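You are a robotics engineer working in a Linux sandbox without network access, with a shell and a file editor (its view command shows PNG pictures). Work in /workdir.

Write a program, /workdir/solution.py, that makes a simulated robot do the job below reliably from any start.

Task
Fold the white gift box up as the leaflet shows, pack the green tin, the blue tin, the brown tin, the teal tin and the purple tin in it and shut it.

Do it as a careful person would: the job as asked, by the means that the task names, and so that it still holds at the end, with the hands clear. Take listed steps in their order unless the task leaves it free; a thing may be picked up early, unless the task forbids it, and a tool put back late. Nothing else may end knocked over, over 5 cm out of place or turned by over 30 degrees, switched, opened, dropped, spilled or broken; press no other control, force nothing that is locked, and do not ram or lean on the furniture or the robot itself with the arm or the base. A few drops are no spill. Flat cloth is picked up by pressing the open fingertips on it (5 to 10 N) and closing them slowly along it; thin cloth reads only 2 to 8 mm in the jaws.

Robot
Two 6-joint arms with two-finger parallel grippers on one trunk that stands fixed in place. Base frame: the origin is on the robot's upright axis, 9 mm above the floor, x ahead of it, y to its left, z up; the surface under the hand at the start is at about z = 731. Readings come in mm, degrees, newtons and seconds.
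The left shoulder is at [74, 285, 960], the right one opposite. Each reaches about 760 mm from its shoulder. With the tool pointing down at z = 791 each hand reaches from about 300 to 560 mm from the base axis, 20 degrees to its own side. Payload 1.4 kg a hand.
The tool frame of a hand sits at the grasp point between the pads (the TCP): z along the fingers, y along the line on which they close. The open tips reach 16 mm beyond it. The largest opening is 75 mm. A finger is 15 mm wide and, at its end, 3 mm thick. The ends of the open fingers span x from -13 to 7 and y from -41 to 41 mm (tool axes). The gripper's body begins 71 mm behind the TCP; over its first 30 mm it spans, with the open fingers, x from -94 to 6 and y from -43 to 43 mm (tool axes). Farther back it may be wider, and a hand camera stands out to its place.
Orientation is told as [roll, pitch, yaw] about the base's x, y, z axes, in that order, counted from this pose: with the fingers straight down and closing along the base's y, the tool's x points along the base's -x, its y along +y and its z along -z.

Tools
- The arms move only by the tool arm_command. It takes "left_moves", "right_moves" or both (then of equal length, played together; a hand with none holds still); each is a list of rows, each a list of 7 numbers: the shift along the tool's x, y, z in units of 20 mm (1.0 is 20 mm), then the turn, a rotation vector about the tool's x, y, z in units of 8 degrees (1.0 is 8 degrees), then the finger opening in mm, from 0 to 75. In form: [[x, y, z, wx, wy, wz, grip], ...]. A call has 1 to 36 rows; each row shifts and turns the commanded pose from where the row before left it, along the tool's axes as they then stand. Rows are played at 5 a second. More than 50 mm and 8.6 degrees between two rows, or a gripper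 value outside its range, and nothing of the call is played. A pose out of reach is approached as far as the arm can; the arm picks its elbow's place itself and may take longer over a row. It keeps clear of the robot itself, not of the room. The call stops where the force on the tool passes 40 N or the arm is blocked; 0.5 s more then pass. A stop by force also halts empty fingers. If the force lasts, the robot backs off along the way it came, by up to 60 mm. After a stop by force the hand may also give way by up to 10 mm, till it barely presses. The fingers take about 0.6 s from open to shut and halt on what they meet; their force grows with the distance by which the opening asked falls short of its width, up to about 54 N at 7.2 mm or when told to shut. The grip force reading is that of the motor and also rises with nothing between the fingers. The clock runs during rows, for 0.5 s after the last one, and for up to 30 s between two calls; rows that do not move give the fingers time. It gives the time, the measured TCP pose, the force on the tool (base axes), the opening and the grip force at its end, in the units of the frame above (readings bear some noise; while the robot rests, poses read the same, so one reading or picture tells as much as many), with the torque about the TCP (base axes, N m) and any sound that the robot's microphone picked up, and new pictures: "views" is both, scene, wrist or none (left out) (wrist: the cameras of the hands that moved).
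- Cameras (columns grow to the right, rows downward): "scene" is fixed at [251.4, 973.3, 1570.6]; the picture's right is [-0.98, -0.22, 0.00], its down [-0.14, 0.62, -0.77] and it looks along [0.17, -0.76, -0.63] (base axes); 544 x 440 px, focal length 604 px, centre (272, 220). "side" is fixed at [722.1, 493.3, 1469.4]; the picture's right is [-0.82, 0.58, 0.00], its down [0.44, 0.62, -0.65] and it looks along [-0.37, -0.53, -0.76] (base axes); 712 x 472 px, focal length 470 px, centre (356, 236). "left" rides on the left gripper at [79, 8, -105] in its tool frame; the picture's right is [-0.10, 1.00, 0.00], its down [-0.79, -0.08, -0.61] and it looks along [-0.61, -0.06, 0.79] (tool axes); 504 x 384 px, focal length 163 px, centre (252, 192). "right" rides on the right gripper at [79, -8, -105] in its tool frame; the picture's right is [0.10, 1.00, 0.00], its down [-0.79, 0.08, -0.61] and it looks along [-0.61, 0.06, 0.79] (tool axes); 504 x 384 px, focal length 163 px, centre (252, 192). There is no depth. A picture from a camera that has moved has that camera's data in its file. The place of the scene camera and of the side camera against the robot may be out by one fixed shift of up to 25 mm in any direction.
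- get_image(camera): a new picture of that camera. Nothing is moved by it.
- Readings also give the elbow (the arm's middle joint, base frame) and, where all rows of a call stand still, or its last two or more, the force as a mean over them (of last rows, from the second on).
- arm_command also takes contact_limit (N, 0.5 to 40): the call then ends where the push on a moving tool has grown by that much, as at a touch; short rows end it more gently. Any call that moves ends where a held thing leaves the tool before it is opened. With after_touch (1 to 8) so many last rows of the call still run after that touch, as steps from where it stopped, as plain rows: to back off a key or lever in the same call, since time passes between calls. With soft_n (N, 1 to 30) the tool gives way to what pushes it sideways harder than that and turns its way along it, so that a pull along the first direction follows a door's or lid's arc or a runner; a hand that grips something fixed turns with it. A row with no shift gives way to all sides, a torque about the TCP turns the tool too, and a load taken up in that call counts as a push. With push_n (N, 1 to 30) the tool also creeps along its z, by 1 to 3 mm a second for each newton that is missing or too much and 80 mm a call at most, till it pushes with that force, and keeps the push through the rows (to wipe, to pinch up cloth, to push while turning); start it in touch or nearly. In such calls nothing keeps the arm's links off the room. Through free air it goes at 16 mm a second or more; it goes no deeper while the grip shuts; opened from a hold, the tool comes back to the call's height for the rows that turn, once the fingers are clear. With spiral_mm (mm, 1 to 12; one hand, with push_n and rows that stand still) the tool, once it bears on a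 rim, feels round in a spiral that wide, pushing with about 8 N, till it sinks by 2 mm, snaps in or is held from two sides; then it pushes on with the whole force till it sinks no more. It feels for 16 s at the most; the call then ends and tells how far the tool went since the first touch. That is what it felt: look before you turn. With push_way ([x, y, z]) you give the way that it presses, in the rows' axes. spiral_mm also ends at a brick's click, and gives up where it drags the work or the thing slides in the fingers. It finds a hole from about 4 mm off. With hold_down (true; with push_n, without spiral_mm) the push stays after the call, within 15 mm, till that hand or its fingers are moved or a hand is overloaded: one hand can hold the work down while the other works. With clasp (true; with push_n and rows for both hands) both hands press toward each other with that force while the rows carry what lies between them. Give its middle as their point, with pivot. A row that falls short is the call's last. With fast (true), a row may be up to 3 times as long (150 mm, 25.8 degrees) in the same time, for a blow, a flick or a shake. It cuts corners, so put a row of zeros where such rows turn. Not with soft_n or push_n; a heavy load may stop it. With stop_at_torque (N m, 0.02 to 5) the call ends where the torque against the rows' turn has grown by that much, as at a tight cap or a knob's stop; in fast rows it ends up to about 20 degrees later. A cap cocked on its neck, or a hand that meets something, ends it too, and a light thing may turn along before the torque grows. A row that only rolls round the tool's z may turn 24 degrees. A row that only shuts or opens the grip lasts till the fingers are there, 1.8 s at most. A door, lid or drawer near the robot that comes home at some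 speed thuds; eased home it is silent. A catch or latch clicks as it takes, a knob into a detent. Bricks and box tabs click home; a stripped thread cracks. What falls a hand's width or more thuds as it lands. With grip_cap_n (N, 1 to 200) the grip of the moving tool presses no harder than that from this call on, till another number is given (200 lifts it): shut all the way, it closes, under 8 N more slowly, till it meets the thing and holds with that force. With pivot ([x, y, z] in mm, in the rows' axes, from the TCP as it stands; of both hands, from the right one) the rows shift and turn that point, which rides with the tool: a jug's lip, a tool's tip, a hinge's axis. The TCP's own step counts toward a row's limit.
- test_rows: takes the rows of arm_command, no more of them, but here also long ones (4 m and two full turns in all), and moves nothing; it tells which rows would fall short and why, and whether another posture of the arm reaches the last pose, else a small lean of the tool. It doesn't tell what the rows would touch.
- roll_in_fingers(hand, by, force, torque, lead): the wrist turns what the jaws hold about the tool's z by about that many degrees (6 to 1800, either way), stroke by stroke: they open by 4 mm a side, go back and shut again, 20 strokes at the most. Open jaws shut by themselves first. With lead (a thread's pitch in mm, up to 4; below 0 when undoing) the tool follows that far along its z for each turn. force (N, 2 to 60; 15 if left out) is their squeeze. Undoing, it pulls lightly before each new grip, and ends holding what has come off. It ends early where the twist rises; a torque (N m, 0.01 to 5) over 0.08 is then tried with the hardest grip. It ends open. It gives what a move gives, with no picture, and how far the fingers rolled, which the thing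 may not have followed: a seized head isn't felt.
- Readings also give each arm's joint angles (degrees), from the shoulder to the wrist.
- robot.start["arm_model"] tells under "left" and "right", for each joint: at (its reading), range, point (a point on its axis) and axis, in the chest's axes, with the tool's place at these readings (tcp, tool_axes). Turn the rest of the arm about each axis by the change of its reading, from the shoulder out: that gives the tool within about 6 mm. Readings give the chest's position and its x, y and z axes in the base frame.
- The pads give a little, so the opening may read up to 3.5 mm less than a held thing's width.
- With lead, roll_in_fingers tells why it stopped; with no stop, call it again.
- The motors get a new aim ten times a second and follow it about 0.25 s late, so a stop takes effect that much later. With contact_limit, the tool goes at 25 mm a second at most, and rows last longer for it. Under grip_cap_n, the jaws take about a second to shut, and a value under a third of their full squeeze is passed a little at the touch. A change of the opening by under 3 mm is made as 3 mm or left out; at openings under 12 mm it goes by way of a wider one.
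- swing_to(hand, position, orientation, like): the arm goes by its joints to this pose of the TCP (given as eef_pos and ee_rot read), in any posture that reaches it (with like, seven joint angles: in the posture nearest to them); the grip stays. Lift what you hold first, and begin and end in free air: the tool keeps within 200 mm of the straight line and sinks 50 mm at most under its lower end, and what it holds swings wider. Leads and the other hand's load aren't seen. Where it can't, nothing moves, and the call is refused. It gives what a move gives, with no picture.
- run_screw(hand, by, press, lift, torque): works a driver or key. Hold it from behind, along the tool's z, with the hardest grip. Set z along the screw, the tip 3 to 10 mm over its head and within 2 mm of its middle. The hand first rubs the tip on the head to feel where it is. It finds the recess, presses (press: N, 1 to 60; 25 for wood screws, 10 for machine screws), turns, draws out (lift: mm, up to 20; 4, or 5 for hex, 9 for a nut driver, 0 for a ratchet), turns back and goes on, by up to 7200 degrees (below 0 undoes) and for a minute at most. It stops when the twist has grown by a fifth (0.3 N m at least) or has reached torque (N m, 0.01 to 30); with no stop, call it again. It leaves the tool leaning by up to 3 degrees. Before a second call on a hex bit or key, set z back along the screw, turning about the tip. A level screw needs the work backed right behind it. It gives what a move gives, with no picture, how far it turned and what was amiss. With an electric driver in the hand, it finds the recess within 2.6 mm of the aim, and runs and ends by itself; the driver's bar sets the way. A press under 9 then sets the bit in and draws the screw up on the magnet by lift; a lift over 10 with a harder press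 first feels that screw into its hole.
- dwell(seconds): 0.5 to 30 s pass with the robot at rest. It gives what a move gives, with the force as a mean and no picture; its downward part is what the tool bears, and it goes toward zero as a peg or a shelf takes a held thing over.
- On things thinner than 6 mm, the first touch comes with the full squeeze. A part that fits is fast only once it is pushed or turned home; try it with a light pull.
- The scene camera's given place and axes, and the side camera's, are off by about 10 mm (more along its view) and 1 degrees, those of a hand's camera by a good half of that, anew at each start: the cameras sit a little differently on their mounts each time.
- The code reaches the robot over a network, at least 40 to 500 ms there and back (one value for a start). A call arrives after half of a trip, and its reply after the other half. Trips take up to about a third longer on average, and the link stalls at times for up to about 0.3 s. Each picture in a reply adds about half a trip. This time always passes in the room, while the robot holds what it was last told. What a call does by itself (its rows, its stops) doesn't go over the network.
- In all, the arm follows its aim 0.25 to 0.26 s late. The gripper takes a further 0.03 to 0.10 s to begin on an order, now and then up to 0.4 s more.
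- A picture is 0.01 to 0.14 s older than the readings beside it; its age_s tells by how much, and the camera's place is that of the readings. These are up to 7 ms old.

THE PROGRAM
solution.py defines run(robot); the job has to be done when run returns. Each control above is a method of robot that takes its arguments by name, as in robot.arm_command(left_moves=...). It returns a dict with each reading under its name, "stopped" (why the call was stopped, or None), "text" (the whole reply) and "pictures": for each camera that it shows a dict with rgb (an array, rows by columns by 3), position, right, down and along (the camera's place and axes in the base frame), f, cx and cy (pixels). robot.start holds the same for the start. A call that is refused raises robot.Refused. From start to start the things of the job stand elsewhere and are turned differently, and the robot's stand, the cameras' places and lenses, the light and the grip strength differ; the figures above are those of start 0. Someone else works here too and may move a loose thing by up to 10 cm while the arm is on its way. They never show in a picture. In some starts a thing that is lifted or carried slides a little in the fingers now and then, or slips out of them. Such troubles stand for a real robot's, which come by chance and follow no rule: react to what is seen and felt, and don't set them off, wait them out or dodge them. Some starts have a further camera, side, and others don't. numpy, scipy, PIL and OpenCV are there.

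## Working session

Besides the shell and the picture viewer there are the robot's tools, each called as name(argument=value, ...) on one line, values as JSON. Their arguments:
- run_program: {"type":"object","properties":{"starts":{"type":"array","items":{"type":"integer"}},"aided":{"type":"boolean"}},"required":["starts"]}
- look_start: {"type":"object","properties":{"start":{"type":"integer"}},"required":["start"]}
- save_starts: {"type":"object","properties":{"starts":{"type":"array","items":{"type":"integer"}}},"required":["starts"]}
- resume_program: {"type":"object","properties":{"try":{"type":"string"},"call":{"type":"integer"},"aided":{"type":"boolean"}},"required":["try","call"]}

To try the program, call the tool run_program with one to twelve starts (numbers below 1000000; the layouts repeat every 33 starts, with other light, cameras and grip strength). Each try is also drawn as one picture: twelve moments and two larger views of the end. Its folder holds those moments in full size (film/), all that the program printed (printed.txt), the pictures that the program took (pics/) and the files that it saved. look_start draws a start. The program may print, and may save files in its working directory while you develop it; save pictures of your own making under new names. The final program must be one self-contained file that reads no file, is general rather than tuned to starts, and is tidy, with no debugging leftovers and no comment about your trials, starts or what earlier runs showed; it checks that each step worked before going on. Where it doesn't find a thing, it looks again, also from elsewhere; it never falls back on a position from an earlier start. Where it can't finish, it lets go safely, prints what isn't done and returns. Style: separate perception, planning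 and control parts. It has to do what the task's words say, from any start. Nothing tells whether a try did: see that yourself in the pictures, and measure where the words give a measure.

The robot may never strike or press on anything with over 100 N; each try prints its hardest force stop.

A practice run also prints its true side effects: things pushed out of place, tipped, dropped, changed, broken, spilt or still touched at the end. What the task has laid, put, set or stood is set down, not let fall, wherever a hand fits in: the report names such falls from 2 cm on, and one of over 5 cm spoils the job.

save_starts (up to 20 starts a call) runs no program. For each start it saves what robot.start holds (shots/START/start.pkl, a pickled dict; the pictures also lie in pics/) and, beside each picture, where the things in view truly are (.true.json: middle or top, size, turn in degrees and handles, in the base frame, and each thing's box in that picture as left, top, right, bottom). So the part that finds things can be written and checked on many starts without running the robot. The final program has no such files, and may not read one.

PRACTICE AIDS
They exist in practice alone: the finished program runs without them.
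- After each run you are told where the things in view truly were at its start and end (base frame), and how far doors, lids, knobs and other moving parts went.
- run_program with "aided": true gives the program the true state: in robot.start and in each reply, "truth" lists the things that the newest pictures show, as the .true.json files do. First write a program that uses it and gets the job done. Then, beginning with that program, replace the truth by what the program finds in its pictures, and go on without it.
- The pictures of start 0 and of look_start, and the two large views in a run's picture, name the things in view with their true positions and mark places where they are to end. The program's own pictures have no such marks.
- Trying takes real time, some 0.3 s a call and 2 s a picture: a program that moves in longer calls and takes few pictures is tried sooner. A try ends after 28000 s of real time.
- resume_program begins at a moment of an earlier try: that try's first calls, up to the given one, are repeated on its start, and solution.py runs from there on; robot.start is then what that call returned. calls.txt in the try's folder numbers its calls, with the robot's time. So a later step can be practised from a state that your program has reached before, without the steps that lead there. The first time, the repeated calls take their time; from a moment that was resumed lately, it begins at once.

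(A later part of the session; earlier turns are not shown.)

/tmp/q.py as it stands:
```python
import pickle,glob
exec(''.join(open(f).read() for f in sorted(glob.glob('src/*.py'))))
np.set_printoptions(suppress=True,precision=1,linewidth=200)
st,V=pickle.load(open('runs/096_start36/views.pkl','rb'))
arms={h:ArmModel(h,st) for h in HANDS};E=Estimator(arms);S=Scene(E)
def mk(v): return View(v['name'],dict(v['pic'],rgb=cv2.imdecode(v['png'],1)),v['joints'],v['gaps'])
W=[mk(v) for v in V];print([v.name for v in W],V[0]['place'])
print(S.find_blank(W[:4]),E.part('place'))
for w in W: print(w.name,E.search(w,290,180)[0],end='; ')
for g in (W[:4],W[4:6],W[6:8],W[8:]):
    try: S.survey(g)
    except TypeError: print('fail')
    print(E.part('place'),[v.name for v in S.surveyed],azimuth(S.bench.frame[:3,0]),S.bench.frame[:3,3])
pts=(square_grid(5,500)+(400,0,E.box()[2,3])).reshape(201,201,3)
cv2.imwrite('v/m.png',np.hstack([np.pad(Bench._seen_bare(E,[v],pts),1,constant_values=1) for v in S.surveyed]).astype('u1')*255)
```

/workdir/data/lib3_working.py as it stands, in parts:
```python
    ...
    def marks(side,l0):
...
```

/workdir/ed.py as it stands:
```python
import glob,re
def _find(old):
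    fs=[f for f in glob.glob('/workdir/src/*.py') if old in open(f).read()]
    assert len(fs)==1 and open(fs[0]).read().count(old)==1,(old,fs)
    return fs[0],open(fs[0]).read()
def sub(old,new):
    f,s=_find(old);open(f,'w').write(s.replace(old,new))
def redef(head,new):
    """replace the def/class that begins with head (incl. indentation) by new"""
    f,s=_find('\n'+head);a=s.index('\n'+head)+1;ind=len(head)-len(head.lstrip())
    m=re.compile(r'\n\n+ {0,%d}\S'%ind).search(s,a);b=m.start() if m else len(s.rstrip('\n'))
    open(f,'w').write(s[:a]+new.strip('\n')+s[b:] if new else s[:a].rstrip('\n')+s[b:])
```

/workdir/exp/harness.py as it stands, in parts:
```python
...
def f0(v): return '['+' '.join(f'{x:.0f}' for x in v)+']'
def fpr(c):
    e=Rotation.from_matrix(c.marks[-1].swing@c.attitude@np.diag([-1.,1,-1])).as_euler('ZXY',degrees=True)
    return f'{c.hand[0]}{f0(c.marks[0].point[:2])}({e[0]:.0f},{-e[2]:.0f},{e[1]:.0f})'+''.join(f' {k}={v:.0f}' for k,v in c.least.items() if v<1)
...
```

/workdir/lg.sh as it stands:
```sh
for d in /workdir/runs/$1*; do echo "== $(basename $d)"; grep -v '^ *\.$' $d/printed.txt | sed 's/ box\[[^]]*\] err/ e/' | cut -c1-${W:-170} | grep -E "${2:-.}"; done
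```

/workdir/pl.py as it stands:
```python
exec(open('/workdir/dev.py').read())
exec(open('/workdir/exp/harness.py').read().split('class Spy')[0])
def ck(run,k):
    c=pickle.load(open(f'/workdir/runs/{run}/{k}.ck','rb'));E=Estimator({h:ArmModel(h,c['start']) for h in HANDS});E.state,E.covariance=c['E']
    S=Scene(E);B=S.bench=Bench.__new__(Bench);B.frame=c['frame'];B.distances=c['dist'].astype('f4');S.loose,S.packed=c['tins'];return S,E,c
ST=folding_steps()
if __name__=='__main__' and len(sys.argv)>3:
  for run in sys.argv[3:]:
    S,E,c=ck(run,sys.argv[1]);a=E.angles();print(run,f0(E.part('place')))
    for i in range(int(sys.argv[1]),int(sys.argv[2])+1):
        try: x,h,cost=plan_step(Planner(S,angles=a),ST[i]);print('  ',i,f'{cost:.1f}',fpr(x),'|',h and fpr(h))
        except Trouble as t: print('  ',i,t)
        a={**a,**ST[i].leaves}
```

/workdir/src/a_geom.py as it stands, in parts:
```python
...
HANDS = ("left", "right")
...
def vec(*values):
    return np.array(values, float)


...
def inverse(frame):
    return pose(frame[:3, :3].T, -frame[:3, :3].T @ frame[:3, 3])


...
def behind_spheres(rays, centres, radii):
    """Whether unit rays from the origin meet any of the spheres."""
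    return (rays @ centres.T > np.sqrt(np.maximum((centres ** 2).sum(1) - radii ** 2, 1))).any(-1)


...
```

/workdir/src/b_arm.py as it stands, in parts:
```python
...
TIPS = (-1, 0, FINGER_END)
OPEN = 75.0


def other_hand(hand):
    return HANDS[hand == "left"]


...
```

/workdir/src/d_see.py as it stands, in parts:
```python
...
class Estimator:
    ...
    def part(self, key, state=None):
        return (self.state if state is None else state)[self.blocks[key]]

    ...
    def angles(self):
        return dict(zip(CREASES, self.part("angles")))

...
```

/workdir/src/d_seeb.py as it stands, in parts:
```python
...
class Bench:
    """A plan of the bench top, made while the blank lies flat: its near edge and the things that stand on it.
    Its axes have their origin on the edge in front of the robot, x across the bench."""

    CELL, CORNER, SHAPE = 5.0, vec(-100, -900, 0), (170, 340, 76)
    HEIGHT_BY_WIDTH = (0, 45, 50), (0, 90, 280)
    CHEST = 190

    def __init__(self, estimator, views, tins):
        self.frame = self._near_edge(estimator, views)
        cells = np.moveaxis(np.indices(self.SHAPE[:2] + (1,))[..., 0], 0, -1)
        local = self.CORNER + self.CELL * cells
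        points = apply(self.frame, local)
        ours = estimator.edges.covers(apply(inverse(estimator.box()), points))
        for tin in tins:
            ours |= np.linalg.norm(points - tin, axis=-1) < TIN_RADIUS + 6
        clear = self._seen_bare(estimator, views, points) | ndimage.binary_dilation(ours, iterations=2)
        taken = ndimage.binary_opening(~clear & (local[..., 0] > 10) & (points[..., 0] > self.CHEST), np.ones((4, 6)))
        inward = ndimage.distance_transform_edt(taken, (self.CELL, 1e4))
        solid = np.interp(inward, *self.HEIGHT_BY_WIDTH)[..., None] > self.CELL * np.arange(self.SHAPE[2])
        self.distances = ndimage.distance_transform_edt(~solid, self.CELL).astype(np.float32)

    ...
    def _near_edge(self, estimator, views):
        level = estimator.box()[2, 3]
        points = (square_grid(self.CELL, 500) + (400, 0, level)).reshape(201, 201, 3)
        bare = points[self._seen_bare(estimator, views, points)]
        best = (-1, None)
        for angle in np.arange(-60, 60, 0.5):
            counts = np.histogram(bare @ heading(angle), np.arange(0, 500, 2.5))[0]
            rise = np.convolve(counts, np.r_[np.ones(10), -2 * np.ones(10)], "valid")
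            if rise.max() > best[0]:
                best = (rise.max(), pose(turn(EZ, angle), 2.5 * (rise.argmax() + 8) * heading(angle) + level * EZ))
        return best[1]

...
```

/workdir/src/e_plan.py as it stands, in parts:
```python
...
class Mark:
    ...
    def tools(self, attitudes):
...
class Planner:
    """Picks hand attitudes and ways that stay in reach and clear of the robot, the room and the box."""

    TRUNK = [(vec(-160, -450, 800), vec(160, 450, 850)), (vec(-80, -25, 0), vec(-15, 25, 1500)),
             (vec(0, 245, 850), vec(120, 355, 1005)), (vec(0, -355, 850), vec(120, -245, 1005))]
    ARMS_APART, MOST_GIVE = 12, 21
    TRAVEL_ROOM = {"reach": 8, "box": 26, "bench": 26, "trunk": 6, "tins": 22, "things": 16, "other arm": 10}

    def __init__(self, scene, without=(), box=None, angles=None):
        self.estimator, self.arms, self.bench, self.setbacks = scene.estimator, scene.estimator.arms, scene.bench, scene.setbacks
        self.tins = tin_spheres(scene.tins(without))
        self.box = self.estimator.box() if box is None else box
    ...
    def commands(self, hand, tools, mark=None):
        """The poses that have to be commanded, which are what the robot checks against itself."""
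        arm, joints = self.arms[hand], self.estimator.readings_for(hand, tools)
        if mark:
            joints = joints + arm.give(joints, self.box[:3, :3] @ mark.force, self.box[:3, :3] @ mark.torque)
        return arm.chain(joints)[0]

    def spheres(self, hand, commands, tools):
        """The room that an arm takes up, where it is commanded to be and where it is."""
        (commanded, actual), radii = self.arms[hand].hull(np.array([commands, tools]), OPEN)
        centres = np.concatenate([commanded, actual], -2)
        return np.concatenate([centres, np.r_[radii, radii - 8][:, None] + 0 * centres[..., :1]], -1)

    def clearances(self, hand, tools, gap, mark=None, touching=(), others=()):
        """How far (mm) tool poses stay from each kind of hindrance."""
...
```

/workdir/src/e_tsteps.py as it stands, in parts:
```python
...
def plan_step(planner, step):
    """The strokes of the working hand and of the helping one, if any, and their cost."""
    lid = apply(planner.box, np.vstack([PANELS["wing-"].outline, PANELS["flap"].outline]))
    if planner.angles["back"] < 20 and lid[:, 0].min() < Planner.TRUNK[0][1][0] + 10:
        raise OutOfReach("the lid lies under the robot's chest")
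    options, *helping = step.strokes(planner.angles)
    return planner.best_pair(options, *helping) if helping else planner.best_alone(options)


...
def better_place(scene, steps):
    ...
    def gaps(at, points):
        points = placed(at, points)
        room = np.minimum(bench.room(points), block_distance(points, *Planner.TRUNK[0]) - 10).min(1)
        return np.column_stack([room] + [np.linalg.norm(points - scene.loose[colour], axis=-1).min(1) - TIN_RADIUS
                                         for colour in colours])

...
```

View /workdir/v/m.png

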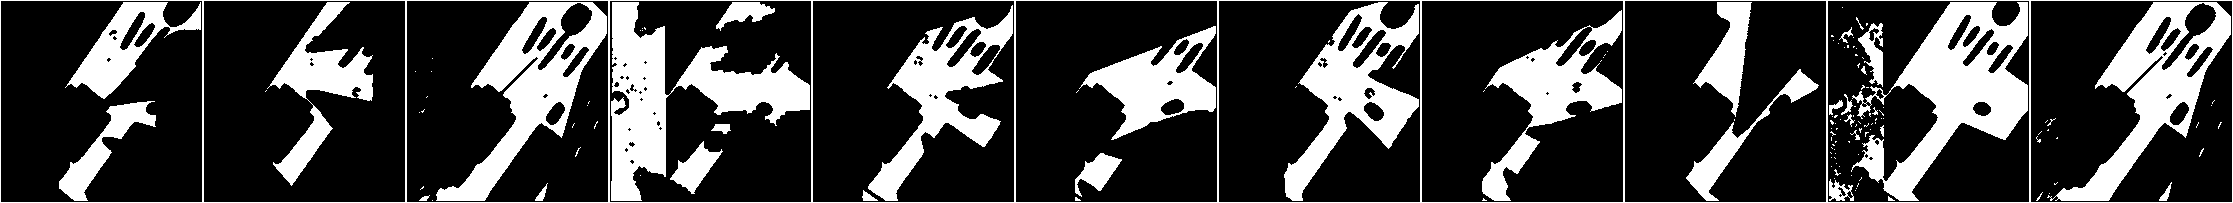

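```bash
cd /workdir && sed -n '1,66p;72,470p' src/d_see.py
```

```text
# ---------------------------------------------------------------------------
# Perception
# ---------------------------------------------------------------------------

class View:
    """One picture with its lens and the arm readings that go with it."""

    def __init__(self, name, picture, joints, gaps):
        self.name, self.joints, self.gaps = name, joints, gaps
        self.rgb = np.asarray(picture["rgb"], np.uint8)
        self.stated, self.in_box = camera_pose(picture), None
        self.focal = picture["f"]
        self.centre = vec(picture["cx"], picture["cy"]) - 0.5
        self.grey = cv2.GaussianBlur(self.rgb.astype(np.float32) @ np.float32([0.55, 0.4, 0.05]), (0, 0), 0.7)
        self.slopes = np.dstack(np.gradient(np.log(self.grey + 15))[::-1])
        self.colour = cv2.GaussianBlur(self.rgb.astype(np.float32), (0, 0), 1.0) + 5
        self.paleness = np.log(self.grey + 15) / 2 - 3 * coolness(self.colour)

    def edge_evidence(self, pixels, normals):
        """How plainly edges with these normals run through the pixels; edges that coincide count once."""
        if not len(pixels):
            return 0.0
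        offsets = np.arange(-2, 3)
        slopes = sample(self.slopes, pixels[:, None] + offsets[:, None] * normals[:, None])
        across = np.abs((slopes * normals[:, None]).sum(-1))
        along = np.abs((slopes * (normals[:, None, ::-1] * (1, -1))).sum(-1))
        plain = np.maximum(0, across - 2 * along) ** 2
        strength = (plain / (plain + 0.02 ** 2) * (1 - offsets ** 2 / 8)).max(1)
        crowd = (np.exp(-np.minimum(cdist(pixels, pixels, "sqeuclidean") / 12, 20)) * (normals @ normals.T) ** 2).sum(1)
        return np.sum((strength - 0.4) / crowd)

    def likeness(self, like, unlike):
        """-1 to 1 for each pixel: how much its colour is that within one mask rather than that within another."""
        bins = (40 * np.clip(10 * np.log(self.grey + 15) - 27, 0, 29).astype(int)
                + np.clip(60 * coolness(self.colour) + 15, 0, 39).astype(int))
        a, b = (ndimage.gaussian_filter(np.bincount(bins[mask], minlength=1200).reshape(30, 40) / max(1, mask.sum()), (2, 0.8))
                for mask in (like, unlike))
        return ((a - b) / (a + b + 1e-3)).ravel()[bins]

    def silhouette(self, angles):
        mask, to_camera = np.zeros(self.grey.shape, np.uint8), inverse(self.in_box)
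        for name, frame in panel_frames(angles).items():
            faces = self.project(apply(to_camera @ frame, PANELS[name].outline + vec([EZ], [-EZ]) * CARD / 2))
            for corners in np.round(16 * np.clip(faces, -2e3, 2e3)).astype(np.int32):
                cv2.fillPoly(mask, [corners], 1, shift=4)
        return mask > 0

    def project(self, points):
        return self.centre + self.focal * points[..., :2] / np.maximum(points[..., 2:], 1.0)

    def rays(self, pixels):
        flat = (np.asarray(pixels, float) - self.centre) / self.focal
        return np.concatenate([flat, np.ones_like(flat[..., :1])], -1)

    def shows(self, points, border=3):
        pixels = self.project(points)
        size = self.grey.shape[::-1]
        return (points[..., 2] > 15) & ((pixels > border) & (pixels < np.subtract(size, border + 1))).all(-1)

    def normal_rates(self, points, normals):
        """Pixels moved along each picture normal per mm that a point moves (camera axes)."""
        depth = points[:, 2:]
        return self.focal / depth * np.c_[normals, -(normals * points[:, :2] / depth).sum(1)]



def masked(image, hidden):
    """The image with no value where it is hidden, nor from its border on."""
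    return np.pad(np.where(hidden, np.nan, image)[1:-1, 1:-1], 1, constant_values=np.nan).astype(np.float32)


def sample(image, pixels):
    count = pixels.size // 2
    rows = np.resize(np.clip(pixels, -1e4, 1e4).astype(np.float32), (count // 512 + 1, 512, 2))
    values = cv2.remap(image, rows, None, cv2.INTER_LINEAR, borderMode=cv2.BORDER_REPLICATE)
    return values.reshape(-1, *image.shape[2:])[:count].reshape(pixels.shape[:-1] + image.shape[2:])


def nearest_steps(grey, pixels, normals, spread, either_way):
    """Offset along each normal of the likeliest step from bright to dark, and its contrast."""
    reach = int(min(30, np.ceil(2.5 * spread.max()))) + 2
    offsets = np.arange(-reach - 2, reach + 3)
    along = np.c_[-normals[:, 1], normals[:, 0]][:, None]
    line = pixels[:, None] + offsets[:, None] * normals[:, None]
    profile = sum(sample(grey, line + shift * along) for shift in (-1.5, 0, 1.5)) / 3
    drop = profile[:, :-2] - profile[:, 2:]
    drop = np.where(either_way[:, None], np.abs(drop), drop)
    before, here, after = drop[:, :-2], drop[:, 1:-1], drop[:, 2:]
    contrast = np.maximum(here, 0) / (np.maximum(profile[:, :-4], profile[:, 4:]) + 15)
    merit = np.sqrt(np.minimum(contrast, 0.3)) * np.exp(-0.5 * (offsets[2:-2] / (1.5 * spread[:, None] + 1)) ** 2)
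    rows, best = np.arange(len(pixels)), np.argmax(merit * (here >= before) * (here >= after), 1)
    a, b, c = before[rows, best], here[rows, best], after[rows, best]
    return offsets[best + 2] + np.clip(0.5 * (a - c) / (a - 2 * b + c - 1e-6), -1, 1), contrast[rows, best]


def robust_step(rates, misses, weights, tolerance, prior_information, current):
    """One Gauss-Newton step that lets outliers fade; gives the step and the information."""
    step = np.zeros(len(current))
    for widen in (2.0, 1.4, 1.0, 1.0):
        fade = 1 / (1 + ((misses - rates @ step) / (widen * tolerance)) ** 2) ** 2
        weighted = rates.T * (weights * fade)
        information = weighted @ rates + prior_information
        step = np.linalg.solve(information, weighted @ misses - prior_information @ current)
    return step, information


class BoxEdges:
    """Points along the cut edges and creases of the blank, and which of them a camera sees."""

    SPACING, GRID, CORNER = 5.0, 2.0, vec(-140, -195)

    def __init__(self):
        self.names = list(PANELS)
        rows = []
        for index, panel in enumerate(PANELS.values()):
            for edge in panel.free_edges:
                rows += self._along(panel.outline[edge], panel.outline[edge + 1], index, False)
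            if panel.parent:
                rows += self._along(panel.outline[-1], panel.outline[0], index, True)
        for x0, x1, y0, y1 in SLOTS:
            rows += self._along(vec(x1 - 2, y0, CARD / 2), vec(x0 + 2, y0, CARD / 2), 0, False)
            rows += self._along(vec(x0 + 2, y1, CARD / 2), vec(x1 - 2, y1, CARD / 2), 0, False)
        self.points, self.outward, self.panel, self.crease = (np.array(column) for column in zip(*rows))
        self.parent = np.array([self.names.index(p.parent or "floor") for p in PANELS.values()])
        self.carries = np.eye(len(self.names), dtype=bool)
        for index in range(1, len(self.names)):
            self.carries[index] |= self.carries[self.parent[index]]
        self.labels = np.full((int(560 * self.GRID), int(280 * self.GRID)), 255, np.uint8)
        for index, panel in enumerate(PANELS.values()):
            cv2.fillPoly(self.labels, [self._cells(panel.outline)], index)
        for x0, x1, y0, y1 in SLOTS:
            cv2.fillPoly(self.labels, [self._cells(np.array([(x0, y0), (x1, y0), (x1, y1), (x0, y1)]))], 255)

    def _along(self, a, b, index, crease):
        count = max(1, round(np.linalg.norm(b - a) / self.SPACING))
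        return [(a + (k + 0.5) / count * (b - a), np.cross(unit(b - a), EZ), index, crease) for k in range(count)]

    def _cells(self, points):
        cells = np.round((points[..., :2] - self.CORNER) * self.GRID)
        return np.clip(cells, 0, np.subtract(self.labels.shape[::-1], 1)).astype(np.int32)

    def hanging_on(self, creases):
        return self.carries[self.panel][:, [self.names.index(name) for name in creases]].any(1)

    def covers(self, points):
        """Whether points (box axes) lie under the flat blank."""
        cells = self._cells(points)
        return self.labels[cells[..., 1], cells[..., 0]] < 255

    def hits(self, frames, eye, points):
        """For each panel and ray from the eye through a point: how far behind the point they meet."""
        rays = unit(points - eye)
        origins = np.einsum("pji,pj->pi", frames[:, :3, :3], eye - frames[:, :3, 3])
        local = rays @ frames[:, :3, :3]
        depth = (CARD / 2 - origins[:, 2:]) / np.where(np.abs(local[..., 2]) < 1e-6, 1e-6, local[..., 2])
        cells = self._cells(origins[:, None] + depth[..., None] * local)
        met = (self.labels[cells[..., 1], cells[..., 0]] == np.arange(len(frames))[:, None]) & (depth > 0)
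        return np.where(met, depth - np.linalg.norm(points - eye, axis=1), np.inf)

    def visible(self, frames, eye, chosen=slice(None)):
        """Index, place and outward direction of the points in sight; the card's half thickness
        as a vector where its cut face shows; and whether more card lies behind them."""
        index = np.arange(len(self.points))[chosen]
        panel, crease = self.panel[index], self.crease[index]
        own, parent = frames[panel], frames[self.parent[panel]]
        points = np.einsum("nij,nj->ni", own[:, :3, :3], self.points[index]) + own[:, :3, 3]
        outward = np.einsum("nij,nj->ni", own[:, :3, :3], self.outward[index])
        face, parent_face = own[:, :3, 2], parent[:, :3, 2]
        to_eye = unit(eye - points)
        facing, parent_facing = (face * to_eye).sum(1), (parent_face * to_eye).sum(1)
        aside = unit(np.cross(np.cross(face, outward), to_eye))
        aside *= np.sign((aside * outward).sum(1))[:, None]
        cut_shows = ((outward * to_eye).sum(1) > 0) & ~crease
        ridge = crease & (facing * parent_facing < 0)
        near = np.sign(facing)[:, None] * face * CARD / 2
        bend = (face * parent_face).sum(1)
        corner = (near + np.sign(parent_facing)[:, None] * parent_face * CARD / 2) / np.maximum(1 + bend, 0.7)[:, None]
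        points = points + np.where(ridge[:, None], aside * CARD * 0.43,
                                   np.where(crease[:, None], corner, near * ~cut_shows[:, None]))
        depth = self.hits(frames, eye, points + aside * np.where(cut_shows, 2.5, 1.2)[:, None])
        columns = np.arange(len(index))
        depth[panel, columns] = np.inf
        depth[self.parent[panel[crease]], columns[crease]] = np.inf
        depth = depth.min(0)
        keep = (depth > np.where(crease, -1, 4)) & ~(crease & (bend > 0.9))
        on_card = np.isfinite(depth) | (crease & ~ridge)
        return index[keep], points[keep], aside[keep], (near * cut_shows[:, None])[keep], on_card[keep]


class Estimator:
    """A Kalman filter over the box's place and creases and the errors of the arms and cameras,
    fed by the edges of the box in the pictures."""

    PLAY = vec(0.2, 0.15, 0.25, 0.6, 0.5, 0.4)
    ROCK = vec(0.3, 0.15, 0.15)
    FINGER_OUTLINE = np.array([(7.1, 23.4, -57), (7, 21.6, -49.2), (6.6, 6.4, -12), (6.3, 1.8, 14.6),
                               (6.3, 0, 14.6), (-7.6, 0, 14.6), (-17.6, 0, 4), (-39.4, 0, -30)])

    def __init__(self, arms):
        self.arms, self.edges = arms, BoxEdges()
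        self.blocks, means, spreads = {}, [], []
        parts = [("place", np.zeros(4), np.ones(4)), ("rock", np.zeros(3), self.ROCK),
                 ("angles", np.zeros(len(CREASES)), np.full(len(CREASES), 0.05))]
        for name in HANDS:
            parts += [((name, "offset"), np.zeros(6), vec(1.3, 0.8, 0.9, 2.3, 2.3, 1.5)),
                      ((name, "sag"), vec(0, 0.03, 0.15, 0.3, 0.3, 0), vec(0.01, 0.06, 0.15, 0.3, 0.4, 0.01)),
                      ((name, "play"), np.zeros(6), self.PLAY),
                      ((name, "slack"), np.zeros(3), np.full(3, 2.0)),
                      ((name, "mount"), np.zeros(6), vec(3, 3, 6, 0.45, 0.45, 0.45))]
        parts += [((name, "mount"), np.zeros(6), vec(13, 13, 18, 0.8, 0.8, 0.8)) for name in ("scene", "side")]
        for key, mean, spread in parts:
            self.blocks[key] = np.arange(len(means), len(means) + len(mean))
            means += list(mean)
            spreads += list(spread)
        self.state, self.covariance = np.array(means), np.diag(np.square(spreads))
        self.clutter = np.zeros((0, 4))

    def part(self, key, state=None):
        return (self.state if state is None else state)[self.blocks[key]]

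    def reset(self, indices, values, spreads):
        self.covariance[indices, :] = self.covariance[:, indices] = 0
        self.covariance[indices, indices] = np.square(spreads)
        self.state[indices] = values

    def box(self, state=None):
        """The box's axes as it lies flat on the bench."""
        x, y, z, yaw = self.part("place", state)
        return pose(turn(EZ, yaw), (x, y, z))

    def angles(self):
        return dict(zip(CREASES, self.part("angles")))

    def angle_spread(self, name):
        index = self.blocks["angles"][CREASES.index(name)]
        return np.sqrt(self.covariance[index, index])

    def expect_angle(self, name, degrees, spread):
        self.reset(self.blocks["angles"][CREASES.index(name)], degrees, spread)

    def expect_shift(self, millimetres, degrees, box=None):
        indices = self.blocks["place"][[0, 1, 3]]
        self.covariance[indices, indices] += np.square([millimetres, millimetres, degrees])
        if box is not None:
            self.state[indices] = box[0, 3], box[1, 3], azimuth(box[:3, 0])

    def arm_moved(self, name, joint_travel):
        indices = self.blocks[name, "play"]
        kept = 0.9 * np.exp(-joint_travel / 40)
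        self.state[indices] *= kept
        self.covariance[indices, :] *= kept
        self.covariance[:, indices] *= kept
        self.covariance[indices, indices] += (1 - kept ** 2) * self.PLAY ** 2

    def joint_error(self, name, joints, state=None):
        return (self.part((name, "offset"), state) + self.part((name, "play"), state)
                + self.part((name, "sag"), state) * self.arms[name].weight_torques(joints))

    def tool(self, name, joints, state=None):
        """Where a tool truly is at these joint readings."""
        tool = self.arms[name].chain(joints + self.joint_error(name, joints, state))[0]
        return tool @ pose(None, self.part((name, "slack"), state))

    def readings_for(self, name, tool):
        """The joint readings at which a tool truly stands at this pose."""
        joints = self.arms[name].solve(tool @ pose(None, -self.part((name, "slack"))))[0]
        return joints - self.joint_error(name, joints)

    def mount(self, name, state=None):
        return self.arms[name].camera @ twist(self.part((name, "mount"), state))

    def camera(self, view, state=None):
        if view.name in HANDS:
            return self.tool(view.name, view.joints[view.name], state) @ self.mount(view.name, state)
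        return view.stated @ twist(self.part((view.name, "mount"), state))

    def _camera_in_box(self, view, state=None):
        return inverse(self.box(state) @ twist(np.r_[0, 0, self.part("rock", state), 0])) @ self.camera(view, state)

    def hidden(self, view, by_tins=True):
        """Mask of the pixels that the robot or a tin covers."""
        mask = np.zeros(view.grey.shape, np.uint8)
        to_camera = inverse(self.camera(view))
        spheres = [self.clutter] * by_tins
        for name in HANDS:
            if name == view.name:
                mask |= self._own_hand(view)
            else:
                centres, radii = self.arms[name].hull(self.tool(name, view.joints[name]), view.gaps[name])
                spheres.append(np.c_[centres, radii + 5])
        spheres = np.vstack(spheres)
        centres = apply(to_camera, spheres[:, :3])
        rows, columns = mask.shape
        rays = unit(view.rays(np.stack(np.meshgrid(np.arange(2, columns, 4), np.arange(2, rows, 4)), -1)))
        covered = behind_spheres(rays, centres, spheres[:, 3]).astype(np.uint8)
        return mask | cv2.resize(covered, (columns, rows), interpolation=cv2.INTER_NEAREST)

    def _own_hand(self, view):
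        mask = np.zeros(view.grey.shape, np.uint8)
        opening = (0, view.gaps[view.name] / 2, 0)
        tip = np.array([(7, 0, 16), (-8, 0, 16), (7, 2, 16), (7, 7, -12), (7, 0, -12), (-30, 0, -12)]) + opening
        root = np.array([(7, 7, -12), (-30, 0, -12), (7, 23, -49), (7, 25, -62), (7, 0, -62),
                         (-85, 0, -52), (-85, 24, -66)]) + opening
        body = np.array([(x, y, z) for x in (7, -94) for y in (-45, 45) for z in (-58, -85)]
                        + [(-15, y, -150) for y in (-30, 30)])
        for piece in (tip, root, tip * (1, -1, 1), root * (1, -1, 1), body):
            pixels = view.project(apply(inverse(self.mount(view.name)), piece))
            cv2.fillConvexPoly(mask, cv2.convexHull(pixels.astype(np.int32)), 1)
        return cv2.dilate(mask, np.ones((9, 9), np.uint8))

    def see_fingers(self, view):
        """Find how a hand's camera sits on its mount from the outline of its fingers."""
        points, along = [], []
        for edge, count in enumerate((5, 12, 12, 2, 0, 6, 8)):
            a, b = self.FINGER_OUTLINE[edge:edge + 2] + (0, view.gaps[view.name] / 2, 0)
            points += [a + (k + 0.5) / count * (b - a) for k in range(count)]
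            along += [unit(b - a)] * count
        points = np.vstack([points, np.multiply(points, (1, -1, 1))])
        along = np.vstack([along, np.multiply(along, (-1, 1, -1))])
        indices = self.blocks[view.name, "mount"]
        prior = self.covariance[np.ix_(indices, indices)] + np.diag(np.square([0.2, 0.2, 0.4, 0.03, 0.03, 0.1]))
        change = np.zeros(6)
        for spread in (6, 4, 3, 2, 1.2, 0.8, 0.6):
            to_camera = inverse(self.mount(view.name) @ twist(change))
            local = apply(to_camera, points)
            pixels = view.project(local)
            normals = unit(view.project(apply(to_camera, points + 0.1 * along)) - pixels)[:, ::-1] * (1, -1)
            misses, contrast = nearest_steps(view.grey, pixels, normals, np.full(len(pixels), spread),
                                             np.zeros(len(pixels), bool))
            rate = view.normal_rates(local, normals)
            step, information = robust_step(-np.c_[rate, np.radians(np.cross(local, rate))], misses,
                                            (contrast > 0.08) / spread ** 2, spread, np.linalg.inv(prior), change)
            change += step
        quality = np.mean((np.abs(misses) < 1) & (contrast > 0.08))
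        if quality > 0.6:
            self._absorb(np.eye(len(self.state))[indices], prior, change, information)
        return quality

    def feel(self, name, joints, spot, height):
        """Take in that the fingertip at a spot of a hand bears on something of that height; gives how far off that was."""
        corners = [(x, spot[1] + y, FINGER_END) for x in (-7.5, 7.5) for y in (-2, 2)]

        def above(state):
            return apply(inverse(self.box(state)) @ self.tool(name, joints, state), corners)[:, 2].min() - height

        miss, noise = above(self.state), 0.7 ** 2
        rates = np.array([[above(self.state + 0.01 * row) - miss for row in np.eye(len(self.state))]]) / 0.01
        prior = rates @ self.covariance @ rates.T
        if abs(miss) < 13:
            self._absorb(rates, prior, -miss * prior[0] / (prior[0] + noise), 1 / prior + 1 / noise)
        return miss

    def _absorb(self, rates, prior, change, information):
        gain = self.covariance @ rates.T @ np.linalg.inv(prior)
        self.state += gain @ change
        self.covariance -= gain @ (prior - np.linalg.inv(information)) @ gain.T
        self.covariance = (self.covariance + self.covariance.T) / 2

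    def _view_rates(self, view, camera):
        """How the camera's pose against the box, and the creases, follow from the state."""
        rates = np.zeros((6 + len(CREASES), len(self.state)))
        rates[6:, self.blocks["angles"]] = np.eye(len(CREASES))
        for key, indices in self.blocks.items():
            if key in ("place", "rock") or key[0] == view.name:
                for index in indices:
                    state = self.state.copy()
                    state[index] += 0.01
                    moved = self._camera_in_box(view, state)
                    rates[:6, index] = np.r_[apply(inverse(camera), moved[:3, 3]), rotation_between(camera, moved)] / 0.01
        return rates

    def _outline(self, view, hidden, camera, angles, chosen=slice(None)):
        """The box's edge points in a picture, as the model has them."""
        frames = np.array(list(panel_frames(dict(zip(CREASES, angles))).values()))
        index, points, aside, thickness, on_card = self.edges.visible(frames, camera[:3, 3], chosen)
        to_camera = inverse(camera)
        keep = view.shows(apply(to_camera, points))
        cells = np.round(view.project(apply(to_camera, points[keep]))).astype(int)
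        keep[keep] = hidden[cells[:, 1], cells[:, 0]] == 0
        local = apply(to_camera, points[keep])
        normals = unit((aside[keep] @ camera[:3, :3])[:, :2])
        rate = view.normal_rates(local, normals)
        return SimpleNamespace(frames=frames, panel=self.edges.panel[index[keep]], points=points[keep], local=local,
                               pixels=view.project(local), normals=normals, rate=rate, on_card=on_card[keep],
                               band=np.abs((rate * (thickness[keep] @ camera[:3, :3])).sum(1)))

    def _outline_rates(self, outline, camera):
        columns = [-outline.rate, -np.radians(np.cross(outline.local, outline.rate))]
        rate = outline.rate @ camera[:3, :3].T
        for index, name in enumerate(CREASES, 1):
            frame, panel = outline.frames[index], PANELS[name]
            motion = np.cross(frame[:3, :3] @ panel.axis, outline.points - apply(frame, panel.hinge))
            columns.append(np.radians((motion * rate).sum(1)) * self.edges.carries[outline.panel, index])
        return np.column_stack(columns)

    def rate_angles(self, view, trials):
        """How well a picture's edges and colours bear out each trial, a dict of angles for some of the creases."""
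        hidden, trials = self.hidden(view), [{**self.angles(), **trial} for trial in trials]
        shapes, shown = [view.silhouette(angles) for angles in trials], hidden == 0
        sure, possible = np.all(shapes, 0), ndimage.maximum_filter(np.any(shapes, 0), 5)
        card = view.likeness(ndimage.minimum_filter(sure, 5) & shown, ndimage.maximum_filter(possible, 45) & ~possible & shown)
        card *= shown & ~ndimage.maximum_filter(sure, 3)
        outlines = (self._outline(view, hidden, view.in_box, angles.values()) for angles in trials)
        return np.array([view.edge_evidence(outline.pixels, outline.normals) + 0.06 * card[shape].sum()
                         for outline, shape in zip(outlines, shapes)])

    def search(self, view, millimetres, degrees, without=()):
        """The slide of the box over the bench that best fits its silhouette to a picture, and how well."""
        camera, hidden = self._camera_in_box(view), self.hidden(view)
        frames = np.array(list(panel_frames(self.angles()).values()))
        _, points, aside, _, on_card = self.edges.visible(frames, camera[:3, 3], ~self.edges.hanging_on(without))
        points, aside = points[~on_card][::2], aside[~on_card][::2]
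        if len(points) < 10:
            return 0.0, np.eye(4)
        paleness = masked(view.paleness, hidden)
        best = (0.0, np.eye(4))
        for step, reach, swing in ((12, millimetres, degrees), (4, 16, 4)):
            pairs = np.array([points - step * aside, points + step * aside])
            shifts = square_grid(step, reach)
            around, best = best[1], (-1.0, best[1])
            for yaw in np.arange(-swing, swing + 0.1, step / 4):
                to_camera = inverse(camera) @ around
                local = apply(to_camera @ pose(turn(EZ, yaw)), pairs) + (shifts @ to_camera[:3, :3].T)[:, None, None]
                values = sample(paleness, view.project(local.astype(np.float32)))
                scores = np.nansum(np.clip((values[:, 0] - values[:, 1]) / 0.5, 0, 1) - 0.35, 1) / len(points)
                if scores.max() > best[0]:
                    best = (scores.max(), around @ pose(turn(EZ, yaw), shifts[scores.argmax()]))
        return best

    def see_box(self, view, slide=None, without=()):
        """Fit the box, but for what hangs on some creases, to a picture and take the result in, beginning
        where a search has found it if there was one. Gives the share of edges that fit."""
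        hidden, start = self.hidden(view), self._camera_in_box(view)
        view.in_box, rates = start, self._view_rates(view, start)
        noise = np.r_[0.4, 0.4, 0.6, 0.1, 0.1, 0.1, np.minimum(1.0, [self.angle_spread(n) for n in CREASES])]
        prior = rates @ self.covariance @ rates.T + np.diag(noise ** 2)
        first = start if slide is None else inverse(slide) @ start
        change = np.r_[apply(inverse(start), first[:3, 3]), rotation_between(start, first), np.zeros(len(CREASES))]
        for narrowing in (1.0, 0.7, 0.45, 0.28, 0.15, 0.07, 0.03, 0.0):
            camera = start @ twist(change[:6])
            outline = self._outline(view, hidden, camera, self.part("angles") + change[6:], ~self.edges.hanging_on(without))
            if len(outline.pixels) < 25:
                return 0.0
            slopes = self._outline_rates(outline, camera)
            spread = narrowing * np.minimum(np.sqrt(((slopes @ prior) * slopes).sum(1)), 14 if slide is None else 5)
            spread += 0.6 + 0.4 * outline.band
            misses, contrast = nearest_steps(view.grey, outline.pixels, outline.normals, spread, outline.on_card)
            misses -= 0.6 * np.clip(misses, -outline.band, outline.band)
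            trust = np.clip(contrast / np.where(outline.on_card, 0.06, 0.12) - 0.3, 0, 1) / (1 + outline.on_card)
            step, information = robust_step(slopes, misses, 0.5 * trust / spread ** 2, spread,
                                            np.linalg.inv(prior), change)
            change += step
        fits = (np.abs(misses) < 1.2 + 0.4 * outline.band) & (trust > 0.1)
        quality = np.average(fits, weights=np.where(outline.on_card, 0.2, 1))
        self.last = (view, hidden, outline, fits)  # DEV
        if quality > 0.45:
            self._absorb(rates, prior, change, information)
            view.in_box = start @ twist(change[:6])
        return quality
```

```bash
cd /workdir && cat > /tmp/e1.py <<'EOF'
exec(open('/workdir/ed.py').read())
sub('''OPEN = 75.0
''','''OPEN = 75.0
CHEST = vec((-160, -450, 800), (160, 450, 850))
''')
sub('''TRUNK = [(vec(-160, -450, 800), vec(160, 450, 850)), (''','''TRUNK = [CHEST, (''')
sub('''Planner.TRUNK[0][1][0] + 10''','''CHEST[1, 0] + 10''')
sub('''*Planner.TRUNK[0])''','''*CHEST)''')
sub('''    CHEST = 190
''','')
sub('''> self.CHEST)''','''> CHEST[1, 0] + 30)''')
sub('''        best = (-1, None)
''','''        best = (-np.inf, None)
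''')
sub('''        covered = behind_spheres(rays, centres, spheres[:, 3]).astype(np.uint8)
        return mask | cv2.resize(covered,''','''        faces = (CHEST + vec([-8], [8]) - inverse(to_camera)[:3, 3])[:, None, None] / (rays @ to_camera[:3, :3] + 1e-9)
        covered = behind_spheres(rays, centres, spheres[:, 3]) | (faces.min(0).max(-1, initial=0) < faces.max(0).min(-1))
        return mask | cv2.resize(covered.astype(np.uint8),''')
EOF
python3 /tmp/e1.py; python3 /tmp/q.py; ./lg.sh 096_start34 | sed -n 1,22p;  ./lg.sh 096_start50 | awk '/^17 /,/^END/' | grep -v "^ *[a-z]* packed" | cut -c1-140 | tail -32
```

```text
['scene', 'right', 'left', 'side', 'left', 'right', 'left', 'right', 'scene', 'right', 'left', 'side'] [254. 113. 745.  38.]
True [261.5 119.3 740.   36. ]
scene 0.19904423; right 0.24454041; left 0.28202304; side 0.17726971; left 0.19205971; right 0.2473289; left 0.23482226; right 0.20552273; scene 0.23534432; right 0.20121306; left 0.17882994; side 0.17565979; [257.3 117.5 738.7  38.4] ['left', 'right', 'scene', 'side'] 35.0 [108.5  76.  738.7]
[254.  116.2 739.2  38.7] ['left', 'right', 'scene', 'side', 'right', 'left'] 35.0 [106.5  74.6 739.2]
[253.1 114.1 740.7  38.5] ['left', 'right', 'scene', 'side', 'right', 'left', 'left', 'right'] 35.0 [104.4  73.1 740.7]
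[252.1 114.6 739.2  38.7] ['left', 'right', 'scene', 'side', 'right', 'left', 'left', 'right', 'scene', 'left', 'side', 'right'] 34.5 [107.1  73.6 739.2]
== 096_start34
  survey #20 e[-5 4 -4 -0]
  tins br[430 -179]e6 gr[358 -273]e4 pu[653 -223]e4 te[250 -119]e5 bl[498 -191]e8
0 loosening side+ #20
    r[110 0](60,20,0) #23  -0.3
    l[-149 30](90,-0,-6) #30  -0.4
  check #51 e[-7 6 -1 -0] side+=9/10 side-=0/1
1 raising side+ #51
    l[-78 30](90,-0,0) #54  -0.5
    r[149 -30](90,42,6) #61  -2.3
  check #82 e[-7 5 -1 1] side+=83/82
2 loosening side- #82
loosening side-: the right hand has no room
  check #86 e[-7 5 -1 1] side+=84/82 side-=-1/1
loosening side-: the right hand has no room
  check #90 e[-7 5 -1 1] side+=84/82 side-=-1/1
loosening side-: the right hand has no room
  check #94 e[-7 5 -1 1] side+=84/82 side-=-1/1
loosening side-: the right hand has no room
  check #98 e[-7 5 -1 1] side+=84/82 side-=-1/1
loosening side-: the right hand has no room
  check #102 e[-7 5 -1 1] side+=84/82 side-=-1/1
     miss [ 5.8  5.3 -0.7]
     miss [ 9.6 -8.3 -2.6]
    r[0 4](0,15,-4) #840 
  check #876 e[6 1 -4 1] front ear+=79/90 front ear-=79/90 back=17/18 lid=55/54
    l[0 210](-0,-0,-50) #879 
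     miss [ 5.6  3.8 -0.9]
     miss [5.4 4.5 0.2]
     miss [10.  -7.2 -2.6]
    r[0 4](0,15,-4) #884 
  check #920 e[6 1 -4 -0] front ear+=79/90 front ear-=79/90 back=17/18 lid=56/54
    l[0 209](-0,-0,-50) #923 
     miss [ 2.6  3.3 -3.5]
     miss [ 5.   3.  -1.6]
     miss [ 5.3 -7.2 -2.3]
    r[0 4](-0,-0,-4) #930 
  check #964 e[5 -1 -4 0] front ear+=79/90 front ear-=79/90 back=82/18 lid=26/54
shutting the lid: the box has moved
  check #973 e[5 1 -4 0] front ear+=79/90 front ear-=79/90 back=57/27 lid=23/82
    l[0 174](-0,-0,-50) #976 
     miss [ 4.6  3.8 -0.1]
     miss [ 5.1  2.9 -1. ]
     miss [13.1 -9.6 -1.7]
    r[0 4](0,15,-4) #981 
  check #1017 e[7 26 -4 -0] front ear+=79/90 front ear-=79/90 back=80/18 lid=22/54
    l[0 105](-0,-0,-50) #1020 
     miss [6.5 2.4 0.1]
     miss [ 7.5  3.3 -0.1]
     miss [ 17.1 -11.9   1. ]
    r[0 4](-0,30,-4) #1025 
  check #1061 e[6 2 -4 0] front ear+=79/90 front ear-=79/90 back ear+=79/97 back=17/24 lid=56/60
Not done from shutting the lid on: the fold doesn't hold
END 1905s cpu 216s calls 1063 views 181 every row is in reach
```

```bash
cd /workdir && ./lg.sh 096_start50 | awk '/^19 /,/^END/' | head -12 | cut -c1-150; cat > /tmp/q.py <<'EOF'
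exec(open('/workdir/pl.py').read())
for run,k,i in (('096_start34',2,2),('096_start50',19,18)):
    S,E,c=ck(run,k);P=Planner(S);x,h,cost=plan_step(P,ST[i]);print(cost,fpr(x),fpr(h),f0(E.part('place')))
    rest={a:c['aim'][a]['tool'] for a in HANDS}
    for m,o in ((h,P.spheres(x.hand,rest[x.hand],rest[x.hand])),(x,P.spheres(h.hand,P.commands(h.hand,h.tools[-1],h.marks[-1]),h.tools[-1]))):
        print(m.hand,{k:int(v[0]) for k,v in P.clearances(m.hand,m.tools[:1],75,others=o).items()},f0(rest[other_hand(m.hand)][:3,3]));P.angles.update(h.bends)
EOF
python3 /tmp/q.py
```

```text
19 shutting the lid #813
    l[0 269](0,15,-50) #818 
shutting the lid: the right hand has no room
  check #830 e[5 1 -4 0] front ear+=79/90 front ear-=79/90 back=43/19 lid=15/51
    l[0 235](-0,-0,-50) #835 
     miss [ 5.4  5.8 -0.4]
     miss [ 5.8  5.3 -0.7]
     miss [ 9.6 -8.3 -2.6]
    r[0 4](0,15,-4) #840 
  check #876 e[6 1 -4 1] front ear+=79/90 front ear-=79/90 back=17/18 lid=55/54
    l[0 210](-0,-0,-50) #879 
     miss [ 5.6  3.8 -0.9]
0.555977434413844 l[92 30](90,-0,6) r[-110 30](120,20,0) [351 104 730 -25]
right {'edge': 1083, 'reach': 37, 'box': 75, 'bench': 76, 'trunk': 40, 'tins': 190, 'things': 211, 'other arm': -18} [329 333 987]
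left {'edge': 1272, 'reach': 19, 'box': 41, 'bench': 71, 'trunk': 208, 'tins': 227, 'things': 47, 'other arm': 36} [326 -378 985]
0.3606270039849001 r[0 4](0,15,-4) l[0 269](0,15,-50) [403 30 735 2]
left {'edge': 1133, 'reach': 34, 'box': -4, 'bench': 87, 'trunk': 100, 'tins': 208, 'things': 147, 'other arm': 525} [325 -377 990]
right {'edge': 1189, 'reach': 17, 'box': 34, 'bench': 178, 'trunk': 159, 'tins': 134, 'things': 140, 'other arm': 87} [387 416 991]
```

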